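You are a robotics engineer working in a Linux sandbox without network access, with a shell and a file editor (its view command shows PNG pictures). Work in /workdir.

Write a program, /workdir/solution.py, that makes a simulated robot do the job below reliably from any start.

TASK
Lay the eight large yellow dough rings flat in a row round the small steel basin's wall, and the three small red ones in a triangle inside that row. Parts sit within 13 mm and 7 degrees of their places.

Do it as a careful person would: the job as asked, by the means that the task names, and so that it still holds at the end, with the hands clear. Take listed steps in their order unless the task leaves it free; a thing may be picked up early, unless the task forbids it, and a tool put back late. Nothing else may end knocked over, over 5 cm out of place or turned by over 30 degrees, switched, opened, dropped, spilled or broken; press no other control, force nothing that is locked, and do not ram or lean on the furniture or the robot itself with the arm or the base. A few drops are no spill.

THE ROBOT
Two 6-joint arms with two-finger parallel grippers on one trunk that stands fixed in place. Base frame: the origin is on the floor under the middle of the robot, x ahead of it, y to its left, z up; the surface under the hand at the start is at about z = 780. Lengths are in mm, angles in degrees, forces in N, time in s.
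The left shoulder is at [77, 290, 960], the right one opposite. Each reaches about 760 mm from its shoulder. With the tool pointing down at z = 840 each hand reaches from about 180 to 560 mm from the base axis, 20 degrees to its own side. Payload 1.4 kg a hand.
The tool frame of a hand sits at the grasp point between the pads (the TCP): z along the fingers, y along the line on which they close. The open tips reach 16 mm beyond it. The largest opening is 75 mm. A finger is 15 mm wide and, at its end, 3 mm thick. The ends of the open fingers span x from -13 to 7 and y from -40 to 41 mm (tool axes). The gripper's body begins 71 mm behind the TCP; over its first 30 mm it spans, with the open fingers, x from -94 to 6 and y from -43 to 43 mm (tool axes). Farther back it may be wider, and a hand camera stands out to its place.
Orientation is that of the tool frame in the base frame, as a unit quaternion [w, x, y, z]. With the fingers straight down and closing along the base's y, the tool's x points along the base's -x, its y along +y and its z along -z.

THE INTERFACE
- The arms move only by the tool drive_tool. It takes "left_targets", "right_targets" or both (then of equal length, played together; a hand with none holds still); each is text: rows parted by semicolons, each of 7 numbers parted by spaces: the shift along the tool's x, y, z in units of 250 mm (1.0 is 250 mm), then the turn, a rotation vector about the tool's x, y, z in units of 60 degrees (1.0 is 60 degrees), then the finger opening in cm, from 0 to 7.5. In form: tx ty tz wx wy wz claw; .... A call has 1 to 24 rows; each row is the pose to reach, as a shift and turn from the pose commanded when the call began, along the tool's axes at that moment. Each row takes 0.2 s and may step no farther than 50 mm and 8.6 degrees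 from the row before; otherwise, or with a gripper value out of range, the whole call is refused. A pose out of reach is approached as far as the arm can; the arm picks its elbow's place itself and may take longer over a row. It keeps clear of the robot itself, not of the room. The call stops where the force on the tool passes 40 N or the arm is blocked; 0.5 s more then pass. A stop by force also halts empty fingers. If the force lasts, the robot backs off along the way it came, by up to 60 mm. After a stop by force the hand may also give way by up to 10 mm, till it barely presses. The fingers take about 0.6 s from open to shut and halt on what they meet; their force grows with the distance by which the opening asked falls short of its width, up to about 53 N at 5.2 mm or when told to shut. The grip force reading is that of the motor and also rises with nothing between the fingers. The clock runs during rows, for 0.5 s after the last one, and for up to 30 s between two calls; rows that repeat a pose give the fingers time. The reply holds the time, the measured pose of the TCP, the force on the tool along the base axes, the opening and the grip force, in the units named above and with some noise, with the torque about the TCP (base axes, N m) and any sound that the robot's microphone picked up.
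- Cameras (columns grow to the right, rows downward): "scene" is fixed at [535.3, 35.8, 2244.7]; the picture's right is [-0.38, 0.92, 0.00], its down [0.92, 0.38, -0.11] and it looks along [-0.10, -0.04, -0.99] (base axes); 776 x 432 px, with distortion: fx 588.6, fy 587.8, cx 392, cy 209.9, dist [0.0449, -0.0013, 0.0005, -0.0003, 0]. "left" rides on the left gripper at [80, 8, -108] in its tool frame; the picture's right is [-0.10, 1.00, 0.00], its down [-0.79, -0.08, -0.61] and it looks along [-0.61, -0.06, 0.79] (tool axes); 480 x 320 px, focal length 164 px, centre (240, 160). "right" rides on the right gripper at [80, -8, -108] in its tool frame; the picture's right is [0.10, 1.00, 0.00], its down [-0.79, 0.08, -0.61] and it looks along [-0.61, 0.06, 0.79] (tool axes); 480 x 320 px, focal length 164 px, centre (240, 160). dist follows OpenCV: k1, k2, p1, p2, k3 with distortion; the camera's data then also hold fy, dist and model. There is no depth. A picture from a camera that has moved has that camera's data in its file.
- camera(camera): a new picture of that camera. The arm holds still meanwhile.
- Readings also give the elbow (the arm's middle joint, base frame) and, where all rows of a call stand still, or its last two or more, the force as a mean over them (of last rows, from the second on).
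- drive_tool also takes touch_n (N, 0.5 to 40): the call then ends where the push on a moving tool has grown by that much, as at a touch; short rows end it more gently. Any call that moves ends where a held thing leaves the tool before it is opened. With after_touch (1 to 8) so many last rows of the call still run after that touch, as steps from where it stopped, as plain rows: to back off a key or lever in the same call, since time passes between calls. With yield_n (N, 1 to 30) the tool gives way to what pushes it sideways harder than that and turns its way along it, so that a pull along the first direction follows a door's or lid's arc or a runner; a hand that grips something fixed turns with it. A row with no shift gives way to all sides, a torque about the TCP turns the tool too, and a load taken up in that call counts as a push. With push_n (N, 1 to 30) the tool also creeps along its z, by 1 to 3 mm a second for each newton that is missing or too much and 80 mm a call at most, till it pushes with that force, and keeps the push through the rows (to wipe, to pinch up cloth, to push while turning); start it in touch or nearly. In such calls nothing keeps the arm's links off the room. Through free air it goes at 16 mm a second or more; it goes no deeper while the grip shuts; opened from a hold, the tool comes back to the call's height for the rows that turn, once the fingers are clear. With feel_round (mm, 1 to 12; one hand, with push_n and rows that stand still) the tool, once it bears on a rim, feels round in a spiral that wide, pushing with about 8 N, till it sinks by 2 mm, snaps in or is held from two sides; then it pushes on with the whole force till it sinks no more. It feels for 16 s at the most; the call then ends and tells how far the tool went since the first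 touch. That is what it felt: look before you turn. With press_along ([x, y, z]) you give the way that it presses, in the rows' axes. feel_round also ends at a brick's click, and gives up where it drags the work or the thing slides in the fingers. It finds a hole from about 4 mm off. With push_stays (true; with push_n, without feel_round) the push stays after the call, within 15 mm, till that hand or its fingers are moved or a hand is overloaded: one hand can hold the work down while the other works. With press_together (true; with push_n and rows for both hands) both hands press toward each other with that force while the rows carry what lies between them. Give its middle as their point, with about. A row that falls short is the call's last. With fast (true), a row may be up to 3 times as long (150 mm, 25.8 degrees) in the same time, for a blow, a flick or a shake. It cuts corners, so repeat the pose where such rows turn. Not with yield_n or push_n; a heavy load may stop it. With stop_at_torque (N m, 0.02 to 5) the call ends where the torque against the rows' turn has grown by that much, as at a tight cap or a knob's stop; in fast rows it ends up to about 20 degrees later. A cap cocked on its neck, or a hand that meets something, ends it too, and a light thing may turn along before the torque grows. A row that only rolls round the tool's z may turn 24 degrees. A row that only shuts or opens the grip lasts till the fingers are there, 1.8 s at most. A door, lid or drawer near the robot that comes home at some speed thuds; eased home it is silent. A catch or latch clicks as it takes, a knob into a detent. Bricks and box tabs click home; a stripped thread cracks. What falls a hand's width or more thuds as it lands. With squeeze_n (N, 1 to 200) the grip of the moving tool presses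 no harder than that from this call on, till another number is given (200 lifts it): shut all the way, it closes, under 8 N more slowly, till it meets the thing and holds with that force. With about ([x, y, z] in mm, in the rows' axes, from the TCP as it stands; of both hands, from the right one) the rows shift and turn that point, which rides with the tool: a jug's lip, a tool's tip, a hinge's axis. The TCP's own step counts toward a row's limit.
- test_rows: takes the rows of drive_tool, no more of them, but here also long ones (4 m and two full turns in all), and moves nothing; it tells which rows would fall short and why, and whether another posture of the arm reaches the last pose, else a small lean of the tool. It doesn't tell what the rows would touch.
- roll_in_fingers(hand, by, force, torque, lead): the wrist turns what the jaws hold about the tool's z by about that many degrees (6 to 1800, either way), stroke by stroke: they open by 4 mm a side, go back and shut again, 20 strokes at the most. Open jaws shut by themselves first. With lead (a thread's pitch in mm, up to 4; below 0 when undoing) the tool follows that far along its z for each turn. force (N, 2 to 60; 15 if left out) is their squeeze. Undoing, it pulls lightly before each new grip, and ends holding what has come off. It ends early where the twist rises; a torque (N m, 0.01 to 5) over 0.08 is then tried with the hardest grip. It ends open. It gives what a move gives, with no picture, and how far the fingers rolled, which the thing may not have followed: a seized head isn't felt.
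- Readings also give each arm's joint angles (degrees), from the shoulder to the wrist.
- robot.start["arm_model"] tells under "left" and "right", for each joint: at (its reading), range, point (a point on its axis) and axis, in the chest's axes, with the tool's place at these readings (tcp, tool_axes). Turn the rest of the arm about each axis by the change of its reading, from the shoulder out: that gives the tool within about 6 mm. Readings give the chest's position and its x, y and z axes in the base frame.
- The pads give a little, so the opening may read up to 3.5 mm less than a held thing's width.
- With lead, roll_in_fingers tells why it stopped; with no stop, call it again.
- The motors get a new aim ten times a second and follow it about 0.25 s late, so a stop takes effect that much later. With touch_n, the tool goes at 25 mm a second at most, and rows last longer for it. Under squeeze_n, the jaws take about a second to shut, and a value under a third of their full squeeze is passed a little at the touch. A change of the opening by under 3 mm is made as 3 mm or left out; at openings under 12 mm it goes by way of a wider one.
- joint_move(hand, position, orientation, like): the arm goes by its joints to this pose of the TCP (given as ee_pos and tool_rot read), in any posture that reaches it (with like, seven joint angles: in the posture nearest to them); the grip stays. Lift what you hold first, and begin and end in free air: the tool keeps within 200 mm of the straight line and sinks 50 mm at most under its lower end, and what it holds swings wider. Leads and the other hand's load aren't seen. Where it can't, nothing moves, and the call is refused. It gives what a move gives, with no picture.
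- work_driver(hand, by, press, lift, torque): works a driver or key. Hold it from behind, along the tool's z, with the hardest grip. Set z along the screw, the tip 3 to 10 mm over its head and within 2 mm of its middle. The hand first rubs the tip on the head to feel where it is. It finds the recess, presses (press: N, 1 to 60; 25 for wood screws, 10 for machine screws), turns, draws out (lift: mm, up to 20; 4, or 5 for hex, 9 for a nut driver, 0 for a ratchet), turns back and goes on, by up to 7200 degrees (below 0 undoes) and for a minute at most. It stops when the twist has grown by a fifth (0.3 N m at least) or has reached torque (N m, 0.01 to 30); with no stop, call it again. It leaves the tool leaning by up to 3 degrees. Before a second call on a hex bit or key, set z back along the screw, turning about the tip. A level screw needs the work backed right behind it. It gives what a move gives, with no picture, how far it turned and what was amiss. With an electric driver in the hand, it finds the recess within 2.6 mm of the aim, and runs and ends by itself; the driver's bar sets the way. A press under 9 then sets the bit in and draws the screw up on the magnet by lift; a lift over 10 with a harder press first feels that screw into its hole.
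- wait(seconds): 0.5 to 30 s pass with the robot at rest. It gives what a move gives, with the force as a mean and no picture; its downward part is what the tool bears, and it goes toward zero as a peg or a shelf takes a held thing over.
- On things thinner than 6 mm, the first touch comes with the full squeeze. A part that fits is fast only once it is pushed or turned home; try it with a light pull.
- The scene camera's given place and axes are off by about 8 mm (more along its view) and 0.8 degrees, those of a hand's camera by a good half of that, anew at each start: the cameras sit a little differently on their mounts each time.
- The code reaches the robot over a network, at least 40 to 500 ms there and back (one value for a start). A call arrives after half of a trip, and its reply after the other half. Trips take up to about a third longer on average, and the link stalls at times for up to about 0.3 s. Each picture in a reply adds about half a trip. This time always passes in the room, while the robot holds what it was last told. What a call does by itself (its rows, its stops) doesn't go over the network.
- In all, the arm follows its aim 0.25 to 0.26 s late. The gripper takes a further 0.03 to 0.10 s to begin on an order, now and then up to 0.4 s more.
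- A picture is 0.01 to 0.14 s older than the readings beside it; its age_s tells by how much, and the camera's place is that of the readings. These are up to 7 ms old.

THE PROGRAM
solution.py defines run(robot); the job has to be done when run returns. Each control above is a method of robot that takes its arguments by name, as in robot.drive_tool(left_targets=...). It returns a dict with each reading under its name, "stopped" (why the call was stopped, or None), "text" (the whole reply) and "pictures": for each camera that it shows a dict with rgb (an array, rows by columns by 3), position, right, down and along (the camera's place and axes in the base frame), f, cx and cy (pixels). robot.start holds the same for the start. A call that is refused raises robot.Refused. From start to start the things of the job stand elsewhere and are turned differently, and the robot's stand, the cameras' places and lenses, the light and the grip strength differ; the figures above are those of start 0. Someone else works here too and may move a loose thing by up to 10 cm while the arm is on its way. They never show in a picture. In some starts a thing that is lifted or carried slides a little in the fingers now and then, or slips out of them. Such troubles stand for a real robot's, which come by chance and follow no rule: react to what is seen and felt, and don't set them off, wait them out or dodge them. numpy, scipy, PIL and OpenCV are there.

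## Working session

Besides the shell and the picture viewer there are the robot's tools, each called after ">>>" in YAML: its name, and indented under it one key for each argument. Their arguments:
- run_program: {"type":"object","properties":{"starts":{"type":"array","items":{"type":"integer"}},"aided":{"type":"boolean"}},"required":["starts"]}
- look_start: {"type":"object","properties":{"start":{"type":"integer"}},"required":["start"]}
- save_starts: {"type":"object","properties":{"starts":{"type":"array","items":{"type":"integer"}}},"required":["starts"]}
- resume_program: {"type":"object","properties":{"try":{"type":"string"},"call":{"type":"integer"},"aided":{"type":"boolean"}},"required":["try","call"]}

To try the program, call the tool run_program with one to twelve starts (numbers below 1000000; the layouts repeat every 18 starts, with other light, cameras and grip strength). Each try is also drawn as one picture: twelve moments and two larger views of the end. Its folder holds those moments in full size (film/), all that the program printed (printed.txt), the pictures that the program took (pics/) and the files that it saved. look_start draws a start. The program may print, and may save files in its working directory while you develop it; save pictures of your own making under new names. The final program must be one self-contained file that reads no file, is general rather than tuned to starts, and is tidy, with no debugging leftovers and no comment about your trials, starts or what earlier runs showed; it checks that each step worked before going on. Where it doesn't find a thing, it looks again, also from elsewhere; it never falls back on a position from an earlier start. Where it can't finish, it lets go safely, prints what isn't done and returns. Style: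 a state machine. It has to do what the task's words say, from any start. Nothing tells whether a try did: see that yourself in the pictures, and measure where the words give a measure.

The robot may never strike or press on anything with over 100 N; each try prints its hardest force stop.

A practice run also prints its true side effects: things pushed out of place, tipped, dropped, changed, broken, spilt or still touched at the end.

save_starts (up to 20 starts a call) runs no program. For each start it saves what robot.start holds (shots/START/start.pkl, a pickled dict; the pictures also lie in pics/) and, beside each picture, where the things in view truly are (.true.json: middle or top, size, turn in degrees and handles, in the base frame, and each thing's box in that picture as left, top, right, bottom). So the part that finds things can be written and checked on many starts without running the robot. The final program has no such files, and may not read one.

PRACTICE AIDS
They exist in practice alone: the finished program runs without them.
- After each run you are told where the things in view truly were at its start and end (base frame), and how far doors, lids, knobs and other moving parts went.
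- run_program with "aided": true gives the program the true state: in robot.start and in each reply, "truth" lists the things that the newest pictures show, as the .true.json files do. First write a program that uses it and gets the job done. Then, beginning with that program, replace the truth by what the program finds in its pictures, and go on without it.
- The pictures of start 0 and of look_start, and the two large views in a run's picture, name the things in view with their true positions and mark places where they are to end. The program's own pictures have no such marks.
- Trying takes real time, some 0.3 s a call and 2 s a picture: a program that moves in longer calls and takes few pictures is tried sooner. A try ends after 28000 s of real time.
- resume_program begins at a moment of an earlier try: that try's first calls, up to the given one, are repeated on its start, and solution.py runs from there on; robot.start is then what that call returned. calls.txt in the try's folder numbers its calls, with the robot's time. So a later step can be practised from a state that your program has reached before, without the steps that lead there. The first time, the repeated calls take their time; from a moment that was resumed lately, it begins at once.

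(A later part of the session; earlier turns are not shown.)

```bash
cd /workdir; ls; ls dev; wc -l dev/p*.py; cat dev/build.sh; cat dev/p0_head.py
```

```text
__pycache__
dev
pics
runs
shots
solution.py
start0
a.py
an_aim.py
an_block.py
an_close.py
an_drift.py
an_drift2.py
an_grip.py
an_lag.py
an_lag2.py
an_lag3.py
an_model.py
an_pinch.py
an_pnp.py
an_reset.py
an_stroke.py
an_touch.py
arm0.py
arm1.py
build.sh
calib0.py
calib1.py
ex_pnp.py
ex_rec.py
exp1.py
exp2.py
exp3.py
exp4.py
exp5.py
exp6.py
kin.py
lagstat.py
mont.py
old
p0_head.py
p1_vision.py
p2_arm.py
p3_plan.py
p4_job.py
p5_dbg.py
replay.py
slots
t_board.py
t_finger.py
t_kin.py
t_plan.py
t_rim.py
t_scene.py
t_table.py
t_tmp.py
v_edge.py
v_hand.py
v_mask.py
v_rim.py
vis0.py
x_close.py
x_red.py
x_step.py
xb_head.py
xc_head.py
  172 dev/p0_head.py
  297 dev/p1_vision.py
  428 dev/p2_arm.py
  317 dev/p3_plan.py
  378 dev/p4_job.py
   99 dev/p5_dbg.py
 1691 total
#!/bin/bash
cd /workdir/dev
if [ "$1" = final ]; then cat p0_head.py p1_vision.py p2_arm.py p3_plan.py p4_job.py | grep -v '#DBG' > ../solution.py
else cat p0_head.py p1_vision.py p2_arm.py p3_plan.py p4_job.py p5_dbg.py > ../solution.py; fi
python -m py_compile ../solution.py && wc -l ../solution.py
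"""Lay eight yellow dough rings round the basin's wall and three red ones inside them.

The job is a state machine that looks afresh before every transfer:

    SURVEY -> CALIBRATE -> SURVEY -> DECIDE -> APPROACH -> GRASP -> CARRY -> LAY -> INSPECT
           -> SURVEY -> DECIDE -> ... -> INSPECT -> SURVEY -> DECIDE -> FINISH

SEARCH looks for rings that the scene camera doesn't show, and RECOVER follows any stop.

The scene camera tells what lies where; the hand cameras guide each grasp and each
setting down.  A ring is held across its width, too lightly to dent it.  Where the hand
that reaches a ring does not reach its place, it lays it down within reach of the other.

Lengths are in mm and angles in degrees, in the base frame unless said otherwise.
"""
from collections import Counter
from contextlib import suppress
from copy import copy
from dataclasses import dataclass, field, replace
from enum import Enum

import cv2
import numpy as np
from scipy import ndimage
from scipy.optimize import least_squares
from scipy.spatial.transform import Rotation

# The things of the job.
TABLE_Z = 780.0
BOARD_Z = 792.0
FLOOR_Z = 784.0                               # the basin's floor
FLOOR_RADIUS = 103.0
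RIM_Z, RIM_RADIUS, RIM_TUBE = 815.0, 119.0, 2.5
TUBE = 5.0                                    # radius of the strand of dough
RADIUS = {"yellow": 21.7, "red": 13.7}        # of the circle that the strand follows
COUNT = {"yellow": 8, "red": 3}
PATTERN = {"yellow": 75.0, "red": 25.5}       # from the basin's middle to the rings' middles
GRIP = {"yellow": 46.5, "red": 34.5}          # the opening that holds a ring with about 2 N
TOLERANCE = 8.0                               # a ring farther than this from its place is laid anew

# The hand, in its tool frame.
TIP_Z = 16.0
FINGER_Z = np.r_[TIP_Z:-25:-4, -32, -42, -52]                 # where a finger's sections are taken
FINGER_BACK = np.minimum(-2.5 - 1.05 * (TIP_Z - FINGER_Z), -5)
FINGER_FRONT = np.minimum(5 + 0.4 * (TIP_Z - FINGER_Z), 7)
FINGER_THICKNESS = np.interp(FINGER_Z, [-52, -37, -22, -11, 16], [24, 15, 7.5, 5.5, 3])
FINGERTIP = np.array([3.5, 1.7, TIP_Z])       # the corner that the camera sees; y from the pad
PINCH_X = -1.0                                # where the pads meet a ring
BODY = ((-94, 7), (-43, 43), (-110, -71))
WRIST = ((-90, 0), (-45, 45), (-200, -150))
CAMERA = ((62, 98), (-23, 23), (-125, -92))

UP = np.array([0.0, 0.0, 1.0])
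DOWNWARD = np.diag([-1.0, 1.0, -1.0])         # the tool's axes with the fingers straight down


# ---------------------------------------------------------------------------- geometry

def norm(v):
    return np.linalg.norm(v, axis=-1)


def unit(v):
    return v / np.maximum(norm(v), 1e-9)[..., None]


def turn(vector):
    """The rotation matrices of rotation vectors (radians)."""
    return Rotation.from_rotvec(np.array(vector, float)).as_matrix()


def turn_vector(matrix):
    return Rotation.from_matrix(matrix).as_rotvec()


def about(axis, degrees):
    """Rotations by the given angles about axis 0, 1 or 2."""
    return turn(np.multiply.outer(np.radians(degrees), np.eye(3)[axis]))


def heading(degrees):
    """Level unit vectors."""
    a = np.radians(degrees)
    return np.stack([np.cos(a), np.sin(a), np.zeros_like(a)], -1)


def bearing(v):
    return np.degrees(np.arctan2(v[..., 1], v[..., 0]))


def angle_between(a, b):
    return np.degrees(np.arccos(np.clip(np.sum(a * b, -1), -1, 1)))


def apart(a, b):
    """The level distance between points."""
    return norm((a - b)[..., :2])


def at_height(point, z):
    return np.array([point[0], point[1], z])


def spokes(normal, count):
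    """Unit vectors spread evenly round a normal."""
    first = unit(np.cross(normal, [0.6, 0.8, 0.0]))
    a = np.arange(count) * 2 * np.pi / count
    return np.outer(np.cos(a), first) + np.outer(np.sin(a), np.cross(normal, first))


def corners(box):
    return np.stack(np.meshgrid(*box), -1).reshape(-1, 3).astype(float)


def finger(opening, side):
    """Points round one finger (side -1 or 1): six for each section, from the tip up."""
    x = np.repeat(np.linspace(FINGER_BACK, FINGER_FRONT, 3, axis=1), 2, axis=1)
    y = side * (opening / 2 + np.outer(FINGER_THICKNESS, [0, 1] * 3))
    return np.stack(np.broadcast_arrays(x, y, FINGER_Z[:, None]), -1)


def fingertips(opening):
    return np.vstack([finger(opening, side)[0] for side in (-1, 1)])


def shrink(vector, by):
    """What is left of a vector beyond a dead zone."""
    return unit(vector) * max(norm(vector) - by, 0)


def excess(value, scale):
    """A cost that grows as the square of a positive value."""
    return (np.maximum(value, 0) / scale) ** 2


@dataclass(eq=False)
class Ring:
    kind: str
    centre: np.ndarray
    normal: np.ndarray = field(default_factory=UP.copy)
    quality: float = 0.0                      # the share of its visible outline that was found
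    sightings: list = field(default_factory=list)     # (view, centre in that view)
    examined: bool = False                    # a hand camera has measured how it lies
    faulty: bool = False                      # it rests on another ring or on the wall
    tries: int = 0

    @property
    def radius(self):
        return RADIUS[self.kind]

    @property
    def width(self):
        return 2 * (self.radius + TUBE)

    @property
    def tilt(self):
        return float(angle_between(self.normal, UP))

    def carried(self, position, rotation):
        """From the frame of a tool at this pose to the base frame."""
        return Ring(self.kind, position + rotation @ self.centre, rotation @ self.normal)

    def in_tool(self, position, rotation):
        return self.carried(-position @ rotation, rotation.T)

    def distance(self, points):
        """From points to the ring's surface."""
        d = points - self.centre
        along = d @ self.normal
        across = np.sqrt(np.maximum(np.sum(d * d, -1) - along ** 2, 0))
        return np.hypot(across - self.radius, along) - TUBE
```

```bash
cd /workdir; cat dev/p2_arm.py
```

```text
# ---------------------------------------------------------------------------- the arms

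JOINTS = [0, 1, 3, 4, 5, 6]                   # of the seven readings; the third is a dummy
ELBOW, ROLL = 2, 5
TRAVEL_Z = 842.0                              # fingertips and rings pass over the basin from here up
SQUEEZE = 3.0                                 # N: the fingers never close harder than this
FELT = 0.6                                    # N: the least squeeze that tells of a ring
TOUCH = 2.0                                   # N: a push that ends a careful move
SIZE_TRUST = {"steel": 0.6, "yellow": 0.55, "red": 0.18}      # in the distance that a thing's size tells of


class Stopped(Exception):
    """The robot ended a move early."""


class Slipping(Stopped):
    """The robot took the held thing for lost; a light grip may set that off, too."""


class Touch(Stopped):
    """A careful move has met something."""


def posture(azimuth, pitch, yaw, roll):
    """The tool's axes for the angles of the arm's plane and of the wrist."""
    return about(2, azimuth) @ about(1, pitch) @ about(0, yaw) @ about(2, roll) @ DOWNWARD


def wrist_angles(azimuth, rotation):
    """The inverse of posture: pitch, yaw and roll."""
    m = about(2, -azimuth) @ rotation @ DOWNWARD
    return np.degrees([np.arctan2(m[..., 0, 2], m[..., 2, 2]), -np.arcsin(np.clip(m[..., 1, 2], -1, 1)),
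                       np.arctan2(m[..., 1, 0], m[..., 1, 1])])


def upward(rotation):
    """The steepest way up that keeps a ring midway between the fingers."""
    return unit(UP - rotation[:, 1] * rotation[2, 1])


def phasor(degrees):
    return np.exp(1j * np.radians(degrees))


class Kinematics:
    """An arm that swings about the vertical, pitches thrice, yaws and rolls.

    Points in the arm's plane are complex numbers: height + 1j * distance from the base.
    """

    def __init__(self, start, side):
        model = start["arm_model"][side]
        chest, origin = np.array(start["chest axes"]), np.array(start["chest position"])
        points = np.array(model["point"])[JOINTS] @ chest + origin
        axes = np.array(model["axis"])[JOINTS] @ chest
        tool = Rotation.from_matrix((np.array(model["tool_axes"]) @ chest).T).as_matrix()
        wrist = points[5] + axes[5] * ((points[4] - points[5]) @ axes[5])
        outward = unit(np.cross(axes[1], UP))
        self.base = at_height(points[0], 0.0)
        self.wrist = (wrist - np.array(model["tcp"]) @ chest - origin) @ tool
        chain = (np.vstack([points[1:4], wrist]) - self.base) @ (UP + 1j * outward)
        upper, fore, link = np.diff(chain)
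        pitch, yaw, roll = wrist_angles(bearing(outward), tool)
        self.shoulder, self.upper, self.fore = chain[0], abs(upper), abs(fore)
        self.link = link / phasor(pitch)
        # The angles of the plane, the links and the wrist are gearing @ joints + zero.
        self.gearing = np.diag(np.sign([axes[0] @ UP, 1, 1, 1, axes[4] @ outward, axes[5] @ UP]))
        self.gearing[[2, 3, 3], [1, 1, 2]] = 1
        angles = np.r_[bearing(outward), np.angle([upper, fore], deg=True), pitch, yaw, roll]
        self.zero = angles - self.gearing @ np.array(model["at"])[JOINTS]
        self.limits = np.array(model["range"])[JOINTS].T
        self.limits[0, ELBOW] = self.zero[1] - self.zero[2] + 7       # just short of straight

    def forward(self, joints):
        azimuth, upper, fore, pitch, yaw, roll = (joints @ self.gearing.T + self.zero).T
        rotation = posture(azimuth, pitch, yaw, roll)
        wrist = self.shoulder + self.upper * phasor(upper) + self.fore * phasor(fore) + self.link * phasor(pitch)
        place = self.base + heading(azimuth) * wrist.imag[..., None] + UP * wrist.real[..., None]
        return place - rotation @ self.wrist, rotation

    def inverse(self, position, rotation):
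        """The joints for tool poses; out of reach, the elbow comes out straight."""
        wrist = position + rotation @ self.wrist - self.base
        azimuth = bearing(wrist)
        pitch, yaw, roll = wrist_angles(azimuth, rotation)
        span = wrist[..., 2] + 1j * norm(wrist[..., :2]) - self.shoulder - self.link * phasor(pitch)
        cosine = (abs(span) ** 2 - self.upper ** 2 - self.fore ** 2) / (2 * self.upper * self.fore)
        bend = np.degrees(np.arccos(np.clip(cosine, -1, 1)))
        upper = np.angle(span / (self.upper + self.fore * phasor(bend)), deg=True)
        return self.joints_for(np.stack([azimuth, upper, upper + bend, pitch, yaw, roll], -1))

    def joints_for(self, angles):
        return (angles - self.zero) @ np.linalg.inv(self.gearing).T

    def outreach(self, joints):
        """How far the wrist is held out from the shoulder."""
        _, upper, fore, *_ = self.gearing @ joints + self.zero
        return (self.upper * phasor(upper) + self.fore * phasor(fore)).imag

    def margins(self, joints):
        return np.minimum(joints - self.limits[0], self.limits[1] - joints)

    def between(self, first, last):
        """Joints that ease the tool from one pose to another, straight in height and radius."""
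        (start, end), turns = self.forward(np.array([first, last]))
        angle = max(np.degrees(norm(turn_vector(turns[0].T @ turns[1]))), abs(last - first)[[0, ROLL]].max())
        count = int(np.ceil(max(norm(end - start) / 26, angle / 5))) + 1
        part = 0.5 - 0.5 * np.cos(np.pi * np.arange(1, count + 1) / count)
        plain = first + np.outer(part, last - first)
        ends = np.array([(bearing(p - self.base), apart(p, self.base), p[2]) for p in (start, end)])
        azimuth, radius, height = (ends[0] + np.outer(part, ends[1] - ends[0])).T
        places = self.base + heading(azimuth) * radius[:, None] + np.outer(height, UP)
        exact = self.inverse(places, self.forward(plain)[1])
        return np.where((self.margins(exact) > 0).all(1)[:, None], exact, plain)


class Arm:
    """An arm with its hand and camera, corrected for joint friction and for crooked readings."""
    FRICTION = np.array([0.5, 0.37, 1.0, 1.13, 0.9, 0.82])    # by how much a moving motor trails its aim
    SAG = np.array([0.0, 0.0, 0.21, 0.0, 0.0, 0.0])           # and by how much its load drags it on
    PER_MM = np.outer([0.0033, 0.0007], np.eye(6)[1])         # both grow with the arm's outreach
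    PLAY = np.array([0.2, 0.06, 0.04, 0.08, 0.1, 0.05])       # by how much a link trails its motor
    SPREAD = np.array([2.5, 2.5, 2.5, 2.5, 2.5, 3.0, 25.0, 25.0, 4.0])    # of offsets and shift

    def __init__(self, robot, side, arms):
        self.robot, self.side, self.arms = robot, side, arms
        self.kinematics = Kinematics(robot.start, side)
        self.aim = self.motors(robot.start)   # the joints of the commanded pose
        self.read(robot.start)
        self.opening = min(self.width, 75.0)
        self.forget()
        view = View(robot.start["pictures"][side])
        position, rotation = self.pose()
        self.mount = self.given_mount = (view.position - position) @ rotation
        self.mount_axes = rotation.T @ view.axes
        self.tip_rays = {-1: [], 1: []}       # from the camera to each fingertip, in the tool frame
        self.parked = False
        self.gripped = self.held = None       # the ring in the tool frame: as taken, and as last seen

    # Poses

    def motors(self, reply):
        rotation = Rotation.from_quat(np.roll(reply[self.side + "_tool_rot"], -1)).as_matrix()
        return self.kinematics.inverse(np.array(reply[self.side + "_ee_pos"]), rotation)

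    def settle(self, motors):
        self.joints = motors - self.PLAY * np.clip((self.aim - motors) / 0.15, -1, 1)

    def read(self, reply):
        self.settle(self.motors(reply))
        self.width = reply[self.side + "_gripper_width"]
        self.squeeze = reply[self.side + "_gripper_force"]
        if reply["stopped"]:                  # then both arms are told to stay where they are
            for arm in self.arms:
                arm.aim = arm.motors(reply)
            reason = reply["stopped"]
            raise (Slipping if "left the tool" in reason else Touch if "as was asked" in reason else Stopped)(reason)

    def pose(self):
        position, rotation = self.kinematics.forward(self.joints + self.offsets)
        return position + self.shift, rotation

    def solve(self, position, rotation):
        return self.kinematics.inverse(position - self.shift, rotation) - self.offsets

    def strain(self, position, rotation):
        """A cost for poses near the end of the arm's reach; infinite for those beyond it."""
        margins = self.kinematics.margins(self.solve(position, rotation))
        cost = excess([10, 10, 24, 10, 10, 10] - margins, np.array([5, 5, 12, 5, 5, 8])).sum(-1)
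        return np.where((margins > [4, 4, 9, 3, 4, 4]).all(-1), cost, np.inf)

    def overhang(self, rotation):
        """How far the fingertips, or the ring that they hold, reach below the TCP."""
        lowest = (fingertips(self.opening) @ rotation[2]).min()
        if self.held:
            ring = self.held.carried(np.zeros(3), rotation)
            lowest = min(lowest, ring.centre[2] - ring.radius * norm(ring.normal[:2]) - TUBE)
        return -lowest

    def over(self, place, rotation, gap):
        """Where the TCP is when the held ring hangs over a place, with this gap under all."""
        return at_height(place - rotation @ self.held.centre, place[2] - TUBE + gap + self.overhang(rotation))

    def tucked(self, azimuth):
        """Joints with the hand drawn in high above the table."""
        return self.kinematics.joints_for(np.array([azimuth, 8.0, 84.0, 0.0, 0.0, 0.0]))

    def azimuth(self, joints):
        return (self.kinematics.gearing @ joints + self.kinematics.zero)[0]

    # Moves

    def lag(self, joints, way):
        """How far the aims have to be ahead of joints that turn this way (signs)."""
        friction, sag = [self.FRICTION, self.SAG] + self.PER_MM * self.kinematics.outreach(joints)
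        return way * (friction + self.PLAY) - sag

    def drive(self, aims, openings, **options):
        """Give the robot a row for each aim (joints) and opening."""
        openings = np.broadcast_to(openings, len(aims))
        for i in range(0, len(aims), 24):
            origin, frame = self.kinematics.forward(self.aim)
            positions, rotations = self.kinematics.forward(np.array(aims[i:i + 24]))
            rows = np.column_stack([(positions - origin) @ frame / 250,
                                    np.degrees(turn_vector(frame.T @ rotations)) / 60, openings[i:i + 24] / 10])
            text = "; ".join(" ".join(f"{value:.6f}" for value in row) for row in rows)
            reply = self.robot.drive_tool(**{self.side + "_targets": text}, **options)
            self.aim, self.opening = aims[i:i + 24][-1], openings[i:i + 24][-1]
            self.read(reply)

    def glide(self, aims, stride=46.0, **options):
        """Pass through the aims in rows of at most this stride, and come to rest."""
        rows = []
        for first, last in zip([self.aim, *aims], aims):
            (start, end), turns = self.kinematics.forward(np.array([first, last]))
            angle = np.degrees(norm(turn_vector(turns[0].T @ turns[1])))
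            rows.extend(np.linspace(first, last, int(max(norm(end - start) / stride, angle / 8)) + 2)[1:])
        self.drive(rows + [rows[-1]] * 2, self.opening, **options)

    def lead(self, path):
        """The aims that lead each joint along a path by as much as it trails."""
        aims, aim, reached, way = [], self.aim, self.joints, np.zeros(6, int)
        for joints in path:
            moving = abs(joints - reached) > 0.08
            new_way = np.where(moving, np.sign(joints - reached), way).astype(int)
            if (new_way != way).any() and not way.all():      # take up the slack before setting off
                aim = np.where(new_way != way, reached + self.lag(reached, new_way), aim)
                aims.append(aim)
            aim = np.where(moving, joints + self.lag(joints, new_way), aim)
            aims.append(aim)
            reached, way = np.where(moving, joints, reached), new_way
        return aims

    def follow(self, goals):
        """Move through the goals (joints); whether a slip was real is left to the next look."""
        for _ in range(8):
            path = [self.joints]
            for goal in np.clip(goals, *self.kinematics.limits):
                path.extend(self.kinematics.between(path[-1], goal))
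            with suppress(Slipping):
                return self.glide(self.lead(path[1:]))
        raise Stopped("the ring keeps slipping")

    def travel(self, position, rotation):
        """Go to a pose at travelling height, from another such pose or from the parking place."""
        goal = self.solve(position, rotation)
        goals = [self.tucked(self.azimuth(goal)), goal] if self.parked else [goal]
        self.parked = False
        self.follow(goals)

    def hover(self, position, rotation):
        self.travel(at_height(position, TRAVEL_Z + self.overhang(rotation)), rotation)

    def descent(self, position, rotation):
        """Joints for a lower pose, pitched a little if that spares the shoulder and elbow from turning back."""
        pitches = np.arange(-3, 3.1, 0.25)
        axis = heading(self.azimuth(self.joints) + 90)
        goals = self.solve(position, turn(np.outer(np.radians(pitches), axis)) @ rotation)
        onward = (goals - self.joints)[:, 1:4] * (1, 1, -1)
        cost = excess(abs(pitches), 1.5) + excess((0.7, 1.2, 1.0) - onward, np.array([0.5, 1.0, 1.0])).sum(1)
        return np.clip(goals[np.argmin(cost)], *self.kinematics.limits)

    def lower(self, position, rotation):
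        self.follow([self.descent(position, rotation)])

    def touch_down(self, position, rotation, beyond):
        """Creep down to a pose and a little beyond, then cease to push; tells whether the hand met something."""
        end, stopped_at = position - beyond * upward(rotation), np.inf
        for _ in range(4):
            aims = self.lead([self.descent(end, rotation)])
            try:
                self.glide(aims[:1])          # taking up the slack would pass for a touch
                self.glide(aims[-1:], 2.5, touch_n=TOUCH)
            except (Touch, Slipping):
                height = self.pose()[0][2]
                dbg("    stop at %.1f" % (height - position[2]))  #DBG
                if height < position[2] + 4 or height > stopped_at - 1:
                    break
                stopped_at = height
            else:
                with suppress(Slipping):
                    self.glide([self.joints + self.lag(self.joints, 0)])
                break
        return self.pose()[0][2] > end[2] + 2.5

    def rise(self):
        """Go straight up to travelling height."""
        position, rotation = self.pose()
        self.follow([self.solve(at_height(position, max(position[2], TRAVEL_Z + self.overhang(rotation))), rotation)])

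    def park(self):
        """Swing out of the scene camera's view; the move by joints also sets the commanded pose anew."""
        if self.parked:
            return
        self.follow([self.tucked(self.azimuth(self.joints))])
        goal = self.tucked(75.0 * np.sign(self.kinematics.base[1]))
        position, rotation = self.kinematics.forward(goal)
        reply = self.robot.joint_move(hand=self.side, position=position.tolist(),
                                      orientation=np.roll(Rotation.from_matrix(rotation).as_quat(), 1).tolist(),
                                      like=np.insert(goal, 2, 0.0).tolist())
        self.aim = goal
        self.read(reply)
        self.parked = True

    # The fingers

    def open(self, opening, squeeze=200.0):
        with suppress(Slipping):
            self.drive([self.aim] * 2, opening, squeeze_n=squeeze)

    def take(self, ring):
        """Close on a ring (in the tool frame), too lightly to dent it."""
        for _ in range(3):
            self.open(GRIP[ring.kind], SQUEEZE)
            dbg("    stroke %.1f / %.1f" % (self.width, self.squeeze))  #DBG
            if self.width < self.opening + 1.5:
                break
        self.gripped = self.held = ring

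    def let_go(self, opening):
        self.gripped = self.held = None
        self.open(opening)
        self.rise()

    # The camera

    def look(self):
        """A picture, posed in the table's frame, with the hand itself masked."""
        view = View(self.robot.camera(camera=self.side)["pictures"][self.side])
        rotation = view.axes @ self.mount_axes.T
        self.settle(self.kinematics.inverse(view.position - rotation @ self.given_mount, rotation))
        position, rotation = self.pose()
        view.position, view.axes = position + rotation @ self.mount, rotation @ self.mount_axes
        parts = [corners(((-30, 9), np.array([-1, 1]) * max(48, self.width / 2 + 28), (-100, -66)))]
        for side in (-1, 1):
            parts += [finger(self.width, side)[:11], finger(self.width, side)[10:]]
        for part in parts:
            view.hide(position + part @ rotation.T)
        return view

    def check_held(self, view):
        """See how the ring now sits in the fingers, and mask it; tells whether it is seen or felt."""
        position, rotation = self.pose()
        guess = self.gripped.carried(position, rotation)
        round_again = view.unsquashed(guess.centre, rotation[:, 1], self.width / (guess.width + 0.6))
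        seen = locate_ring(round_again, guess, 7.5, (4, 4, 2), 10.0)
        dbg_held(self, self.gripped, seen)  #DBG
        found = seen is not None and seen.quality > 0.6 and norm(seen.centre - guess.centre) < 16
        if found:
            seen = seen.in_tool(position, rotation)
            shift, ray = seen.centre - self.gripped.centre, unit(seen.centre - self.mount)
            along = ray * (shift @ ray)       # this shows only in the ring's size
            pivot = shrink(np.cross(self.gripped.normal, seen.normal) * (0, 1, 0), np.radians(5))
            self.held = Ring(seen.kind, seen.centre - along + shrink(along, 2), turn(pivot) @ self.gripped.normal)
        ring = self.held.carried(position, rotation)
        view.hide(ring.centre + ring.width / 2 * spokes(ring.normal, 16), 4)
        return found or self.squeeze > FELT

    @staticmethod
    def wide_tip(side):
        return (FINGERTIP + (0, 37.5, 0)) * (1, side, 1)

    def sight_fingertips(self, wide):
        """Find the fingertips in a picture taken wide open, against one taken nearly shut."""
        self.open(12.0)
        narrow = self.look()
        position, rotation = self.pose()
        for side, rays in self.tip_rays.items():
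            ray = find_fingertip(wide, narrow, position + rotation @ self.wide_tip(side))
            if ray is not None:
                rays.append(ray @ rotation)

    def fit_mount(self):
        """Place the camera on the hand where the rays to both fingertips meet."""
        matrix, pull = np.eye(3) / 400, self.given_mount / 400
        for side, rays in self.tip_rays.items():
            if rays:
                ray = unit(np.median(rays, 0))
                across = np.eye(3) - np.outer(ray, ray)
                matrix, pull = matrix + across, pull + across @ self.wide_tip(side)
        self.mount = np.linalg.solve(matrix, pull)

    def knows_fingertips(self):
        """Whether most sightings of each fingertip, and at least two, agree."""
        return all(rays and np.sum(angle_between(unit(np.median(rays, 0)), np.array(rays)) < 0.2) >= 2
                   for rays in self.tip_rays.values())

    def note(self, view, seen, place):
        """Remember that what the view shows as seen (a ring or the rim) lies at place on the table."""
        point = (seen.centre - view.position) @ view.axes
        distance, along = norm(point), np.outer(unit(point), unit(point))
        sideways, lengthways = 1.5 + distance / 300, 1 + distance ** 2 / (18000 * SIZE_TRUST[seen.kind])
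        self.landmarks.append((self.joints, point, (np.eye(3) - along) / sideways + along / lengthways, place.copy()))

    def note_touch(self, height):
        """Remember that the lower fingertip stands on a surface of this height."""
        position, rotation = self.pose()
        tips = fingertips(self.width)
        tip, up = tips[np.argmin(tips @ rotation[2])], rotation[2] @ self.mount_axes
        self.landmarks.append((self.joints, (tip - self.mount) @ self.mount_axes, np.outer(up, up) / 1.2,
                               at_height(position + rotation @ tip, height)))

    def anchor(self, view, seen, place):
        """Shift the arm's frame, till the next refit, so that what is seen comes to lie at place."""
        ray, shift = seen.centre - view.position, place - seen.centre
        shift -= ray * (1 - SIZE_TRUST[seen.kind]) * shift[2] / ray[2]
        self.shift, view.position = self.shift + shift, view.position + shift

    def forget(self):
        self.offsets, self.shift = np.zeros(6), np.zeros(3)       # from the readings to the table
        self.landmarks = []                   # (joints, point in the camera's frame, weights, place on the table)

    def refit(self):
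        """Fit the joints' offsets and the shift to all landmarks."""
        if not self.landmarks:
            return
        joints, points, weights, places = map(np.array, zip(*self.landmarks))

        def misfits(x):
            position, rotation = self.kinematics.forward(joints + x[:6])
            in_tool = np.einsum("ni,nij->nj", places - position - x[6:], rotation)
            error = (in_tool - self.mount) @ self.mount_axes - points
            return np.r_[np.einsum("nij,nj->ni", weights, error).ravel(), x / self.SPREAD]

        fit = least_squares(misfits, np.r_[self.offsets, self.shift], loss="soft_l1", x_scale=self.SPREAD)
        self.offsets, self.shift = fit.x[:6], fit.x[6:]
```

```bash
cd /workdir; cat dev/p1_vision.py
```

```text
# ---------------------------------------------------------------------------- pictures

class View:
    """A picture with its camera's pose and the colour maps that the fits work on."""

    def __init__(self, picture):
        self.position = np.array(picture["position"], float)
        axes = np.array([picture["right"], picture["down"], picture["along"]], float).T
        self.axes = Rotation.from_matrix(axes).as_matrix()
        self.focal = np.array([picture["f"], picture.get("fy", picture["f"])])
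        self.middle = np.array([picture["cx"], picture["cy"]]) - 0.5
        self.lens = np.array(picture.get("dist", np.zeros(5)), float)
        self.rgb = cv2.GaussianBlur(picture["rgb"].astype(np.float32), (0, 0), 0.7)
        r, g, b = self.rgb.transpose(2, 0, 1)
        self.yellowness = (g - b) / (g + 25)
        self.redness = (r - g) / (r + g + 25)
        cloth = (self.yellowness > 0.27) & (abs(self.redness) < 0.09) & (g > 60)
        self.cloth, self.cloth_chroma = 0.41, 85.0
        if cloth.sum() > 2000:
            self.cloth, self.cloth_chroma = np.median(self.yellowness[cloth]), np.median((g - b)[cloth])
        not_red = np.clip((0.26 - self.redness) / 0.08, 0, 1)
        self.maps = {                         # each runs from 0 off the thing to 1 on it
            "yellow": np.clip((self.yellowness - self.cloth - 0.03) / 0.16, 0, 1) * not_red,
            "red": np.clip((self.redness - 0.26) / 0.2, 0, 1),
            "steel": np.clip((self.cloth - 0.06 - self.yellowness) / (self.cloth - 0.12), 0, 1),
        }

    def project(self, points):
        local = (points - self.position) @ self.axes
        u = local[..., :2] / np.maximum(local[..., 2:], 1.0)
        if self.lens.any():
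            k1, k2, p1, p2, k3 = self.lens
            x, y = u[..., 0], u[..., 1]
            r2 = x * x + y * y
            k = 1 + r2 * (k1 + r2 * (k2 + r2 * k3))
            u = np.stack([x * k + 2 * p1 * x * y + p2 * (r2 + 2 * x * x),
                          y * k + 2 * p2 * x * y + p1 * (r2 + 2 * y * y)], -1)
        return u * self.focal + self.middle

    def pixels_per_mm(self, point):
        return self.focal[0] / max((point - self.position) @ self.axes[:, 2], 20.0)

    def sample(self, image, pixels):
        """Values of an image at pixels; NaN outside the picture and where it is hidden."""
        return ndimage.map_coordinates(image, [pixels[..., 1], pixels[..., 0]], order=1, cval=np.nan)

    def hull(self, points, margin):
        """The pixels in the convex hull of these points, and within a margin round it."""
        mask = np.zeros(self.rgb.shape[:2], np.uint8)
        pixels = np.clip(self.project(points.reshape(-1, 3)), -5000, 5000)
        cv2.fillConvexPoly(mask, cv2.convexHull(np.int32(np.round(pixels))), 1)
        return cv2.dilate(mask, np.ones((2 * margin + 1,) * 2, np.uint8)) > 0

    def hide(self, points, margin=2):
        """Leave the hull of these points out of all fits."""
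        hidden = self.hull(points, margin)
        for image in self.maps.values():
            image[hidden] = np.nan

    def allow_for_glare(self, rim):
        """Inside the basin, where glare makes them pale, tell the rings by any strong colour."""
        inside = self.hull(rim + (RIM_RADIUS - 8) * spokes(UP, 36), 0)
        r, g, b = self.rgb.transpose(2, 0, 1)
        for kind, chroma in (("yellow", g - b - np.maximum(r - g - 30, 0)), ("red", r - g)):
            strong = np.clip((chroma / self.cloth_chroma - 0.4) / 0.4, 0, 1)
            self.maps[kind] = np.maximum(self.maps[kind], inside * strong)

    def unsquashed(self, centre, axis, ratio):
        """The view in which a thing that is squashed along an axis has its own shape again."""
        squash = np.eye(3) + (ratio - 1) * np.outer(axis, axis)
        view = copy(self)
        view.position, view.axes = centre + np.linalg.solve(squash, self.position - centre), squash @ self.axes
        return view


class Grid:
    """A level grid of cells on which pictures are seen from straight above."""
    CELL = 2.0

    def __init__(self, low, high):
        self.low = np.array(low[:2], float)
        x, y = (np.arange(a, b, self.CELL) for a, b in zip(low[:2], high[:2]))
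        self.xy = np.stack(np.meshgrid(x, y, indexing="ij"), -1)

    def resample(self, view, image, z):
        points = np.dstack([self.xy, np.full(self.xy.shape[:2], z)])
        return view.sample(image, view.project(points))

    def band_mean(self, values, inner, outer):
        """Round each cell: the mean of the seen values in an annulus, and the share seen."""
        n = int(outer / self.CELL) + 1
        r = self.CELL * np.hypot(*np.mgrid[-n:n + 1, -n:n + 1])
        kernel = ((r >= inner) & (r <= outer)).astype(np.float32)
        total, seen = (cv2.filter2D(a.astype(np.float32), -1, kernel / kernel.sum(),
                                    borderType=cv2.BORDER_CONSTANT)
                       for a in (np.nan_to_num(values), np.isfinite(values)))
        return total / np.maximum(seen, 0.05), seen

    def peaks(self, score, least, spacing):
        """The places of the local maxima, best first."""
        size = 2 * int(spacing / self.CELL) + 1
        top = (score >= ndimage.maximum_filter(score, size)) & (score > least)
        return self.xy[top][np.argsort(-score[top])]

    def look_up(self, values, points):
        cell = np.round((points[..., :2] - self.low) / self.CELL).astype(int)
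        cell = np.clip(cell, 0, np.array(values.shape) - 1)
        return values[cell[..., 0], cell[..., 1]]


WORKSPACE = ((140.0, -740.0), (860.0, 760.0))


def outline(eye, centre, normal, radius, tube, count):
    """Points on a torus's outer, then inner outline, with their outward and lengthwise directions."""
    out = spokes(normal, count)
    strand, along = centre + radius * out, np.cross(normal, out)
    side = unit(np.cross(strand - eye, along)) * np.sign((eye - centre) @ normal)
    return (np.vstack([strand + tube * side, strand - tube * side]),
            np.vstack([side, -side]), np.vstack([along, along]), strand)


def trace_edges(view, kind, centre, normal, reach):
    """Search up to reach pixels across a modelled outline for the edge in the picture.

    Returns the outline's points, the edge's offsets from them (pixels, outward), how a
    shift of each point changes its offset, which edges were found and which were in view.
    """
    shape = (RIM_RADIUS, RIM_TUBE, 120) if kind == "steel" else (RADIUS[kind], TUBE, 40)
    points, outward, along, strand = outline(view.position, centre, normal, *shape)
    rays = unit(points - view.position)
    if kind == "steel":
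        visible = np.arange(len(points)) < len(strand)
    else:
        visible = norm(np.cross(rays[:, None], strand - view.position)).min(1) > TUBE - 0.4
    visible &= (points - view.position) @ view.axes[:, 2] > 25
    pixels = view.project(points)
    slopes = np.stack([(view.project(points + 0.1 * e) - pixels) / 0.1 for e in np.eye(3)], -1)
    tangent = unit(np.einsum("nij,nj->ni", slopes, along))
    across = np.column_stack([tangent[:, 1], -tangent[:, 0]])
    across *= np.sign(np.einsum("ni,nij,nj->n", across, slopes, outward))[:, None]

    steps = np.arange(-reach - 1.5, reach + 1.6, 0.5)
    profile = view.sample(view.maps[kind], pixels[:, None] + steps[:, None] * across[:, None])
    visible &= np.isfinite(profile[:, abs(steps) < 1.6]).all(1)
    fall = np.nan_to_num(profile[:, :-4] - profile[:, 4:])
    steps = steps[2:-2]
    best = np.argmax((fall * (1 - 0.3 * (steps / reach) ** 2))[:, 1:-1], 1) + 1
    a, b, c = (fall[np.arange(len(fall)), best + i] for i in (-1, 0, 1))
    found = visible & (b > 0.25)
    offsets = steps[best] + np.clip(0.25 * (a - c) / np.minimum(a - 2 * b + c, -1e-3), -0.75, 0.75)
    return points, offsets, np.einsum("ni,nij->nj", across, slopes), found, visible


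def fit_outline(kind, sightings, normal, spread, tilt_spread, capture=4.0):
    """Fit one normal, and a centre for each (view, centre) sighting, to the edges seen.

    spread (mm; along x, y, z) and tilt_spread tell how well the guess is known, capture
    how far off its outline may be.  Returns the centres, the normal, and for each
    sighting the share of the visible outline that fits and the share that is visible.
    """
    views = [view for view, _ in sightings]
    guess = np.array([centre for _, centre in sightings], float)
    centres, first_normal, count = guess.copy(), normal, len(views)
    swell = np.zeros(count)                   # blur makes an outline seem wider, in pixels
    stiffness = np.r_[np.tile(np.r_[1 / np.asarray(spread, float), 2.0], count),
                      np.full(3, 1 / np.radians(tilt_spread))] ** 2
    for part in (1.0, 0.8, 0.6, 0.4, 0.3, 0.3, 0.3):
        error = np.r_[np.column_stack([guess - centres, -swell]).ravel(), np.cross(normal, first_normal)]
        matrix, pull = np.diag(stiffness), stiffness * error
        quality, seen = [], []
        for i, view in enumerate(views):
            scale = view.pixels_per_mm(centres[i])
            reach = max(1.5, np.ceil(2 * part * capture * scale) / 2)
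            points, offsets, slopes, found, visible = trace_edges(view, kind, centres[i], normal, reach)
            misfit = offsets - swell[i]
            rows = np.zeros((len(points), len(pull)))
            rows[:, 4 * i:4 * i + 3], rows[:, 4 * i + 3] = slopes, 1.0
            rows[:, -3:] = np.cross(points - centres[i], slopes)
            weights = found / (1 + (misfit / (0.35 * reach)) ** 2)
            matrix += rows.T @ (rows * weights[:, None])
            pull += rows.T @ (misfit * weights)
            fits = found * np.exp(-(misfit / (0.6 + 0.4 * scale)) ** 2)
            quality.append(fits.sum() / max(visible.sum(), 1))
            seen.append(visible.mean() * (2 if kind == "steel" else 1))
        step = np.linalg.solve(matrix, pull)
        centres += step[:-3].reshape(count, 4)[:, :3]
        swell += step[3:-3:4]
        normal = turn(step[-3:]) @ normal
    return centres, normal, quality, seen


def leanings(normal):
    """A normal and others that lean from it by up to 45 degrees."""
    leant = [np.cos(a) * normal + np.sin(a) * spokes(normal, n)
             for a, n in ((np.radians(15), 6), (np.radians(30), 10), (np.radians(45), 14))]
    return np.vstack([normal, *leant])


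def likely_poses(view, kind, centre, normal, search):
    """Coarse search round a guess: the best few (centre, normal) with unlike normals."""
    steps = np.linspace(-search, search, 2 * int(search / 2.5) + 1)
    axes = spokes(normal, 4)[:2]
    shifts = np.stack(np.meshgrid(steps, steps), -1).reshape(-1, 2) @ axes
    moved = (view.project(centre + shifts) - view.project(centre))[:, None]
    poses = []
    for leant in leanings(normal):
        flanks, _, _, strand = outline(view.position, centre, leant, RADIUS[kind], TUBE + 4, 20)
        values = view.sample(view.maps[kind], view.project(np.vstack([strand, flanks])) + moved)
        on, outside, inside = np.split(values, 3, axis=1)
        contrast = on - 0.4 * outside - 0.6 * inside
        score = np.nansum(contrast, 1) / np.maximum(np.isfinite(contrast).sum(1), 11)
        poses.append((score.max(), centre + shifts[np.argmax(score)], leant))
    poses.sort(key=lambda pose: -pose[0])
    chosen = []
    for score, place, leant in poses:
        if score > max(0.2, 0.7 * poses[0][0]) and all(angle_between(leant, n) > 25 for _, n in chosen):
            chosen.append((place, leant))
    return chosen[:3]


def locate_ring(view, guess, search, spread, tilt_spread=40.0):
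    """The ring near a guess, fitted to this view and to the guess's earlier sightings, or None."""
    best, best_score = None, 0.0
    for centre, normal in likely_poses(view, guess.kind, guess.centre, guess.normal, search):
        sightings = [(view, centre)] + guess.sightings
        centres, normal, quality, seen = fit_outline(guess.kind, sightings, normal, spread, tilt_spread)
        turned = angle_between(normal, guess.normal)      # one view fits two ways of leaning alike
        score = np.mean(quality) - 0.002 * turned
        if quality[0] > 0.5 and seen[0] > 0.35 and turned < min(3 * tilt_spread + 20, 55) and score > best_score:
            fitted = [(v, c) for (v, _), c in zip(sightings, centres)]
            best, best_score = Ring(guess.kind, centres[0], normal, quality[0], fitted), score
    return best


def find_rings(view, grid, resting, spread, tilt_spread):
    """All rings on a part of the table, the surest first; resting(kind, point) tells how one would lie."""
    rings = []
    for kind, radius in RADIUS.items():
        values = grid.resample(view, view.maps[kind], TABLE_Z + 12)
        on, seen = grid.band_mean(values, radius - 4, radius + 4)
        hole, _ = grid.band_mean(values, 0, radius - 8)
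        labels, count = ndimage.label(values > 0.5)
        blobs = [grid.xy[labels == label] for label in range(1, count + 1)]
        blobs = [cells for cells in blobs if 0.3 < len(cells) * grid.CELL ** 2 / (4 * np.pi * radius * TUBE) < 1.8]
        found = []
        for seed in [*grid.peaks((on - hole) * (seen > 0.4), 0.25, 12), *(cells.mean(0) for cells in blobs)]:
            guess = resting(kind, seed)
            if all(apart(guess.centre, ring.centre) > 10 for ring in found):
                found += filter(None, [locate_ring(view, guess, 7.5, spread, tilt_spread)])
        for cells in blobs:                   # from afar, a leaning ring may show no hole
            guess = resting(kind, cells.mean(0))
            if (view.pixels_per_mm(guess.centre) * (radius - TUBE) < 5
                    and abs(norm(cells - cells.mean(0)).max() - radius - TUBE) < 5):
                found.append(guess)
        for ring in sorted(found, key=lambda ring: -ring.quality):
            if all(other.kind != kind or apart(ring.centre, other.centre) > 10 for other in rings):
                rings.append(ring)
    return rings


def locate_basin(view, guess, capture, spread):
    """The basin's rim near a guess of its middle, or None."""
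    centres, _, quality, seen = fit_outline("steel", [(view, guess)], UP, spread, 0.7, capture)
    return Ring("steel", centres[0]) if quality[0] > 0.45 and quality[0] * seen[0] > 0.1 else None


def find_basin(view, grid, spread):
    values = grid.resample(view, view.maps["steel"], RIM_Z)
    edge = RIM_RADIUS + RIM_TUBE
    wall, seen = grid.band_mean(values, edge - 9, edge - 2)
    around, _ = grid.band_mean(values, edge + 2, edge + 9)
    seeds = grid.peaks((wall - around) * (seen > 0.4), 0.35, 40)[:3]
    return next(filter(None, (locate_basin(view, at_height(seed, RIM_Z), 8.0, spread) for seed in seeds)), None)


def find_fingertip(view, bare, point):
    """The direction to the fingertip near a point, or None; bare shows what is behind it."""
    left, top = np.round(view.project(point)).astype(int) - (20, 16)
    window = np.s_[top:top + 38, left:left + 41]
    front, back = (v.rgb[window][..., :2].mean(-1) for v in (view, bare))
    contrast = back - np.percentile(front[-8:], 15)
    cover = np.clip(((back - front) / np.maximum(contrast, 10) - 0.15) / 0.7, 0, 1)
    labels, _ = ndimage.label(cover > 0.5)
    if not labels[-12:].any():
        return None
    cover *= ndimage.binary_dilation(labels == np.bincount(labels[-12:].ravel())[1:].argmax() + 1, iterations=3)
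    width = cover.sum(1)
    row = int(np.argmax(width >= 1.8))        # half the width of the blunt end, whatever the blur
    if not 3 <= row < 30:
        return None
    column = np.average(np.arange(41), weights=cover[row - 1:row + 2].sum(0))
    if contrast[row - 3:row + 5, max(int(column) - 4, 0):int(column) + 6].min() < 25:
        return None
    pixel = (left + column, top + row - (width[row] - 1.8) / (width[row] - width[row - 1]))
    return unit(view.axes @ np.r_[(pixel - view.middle) / view.focal, 1])
```

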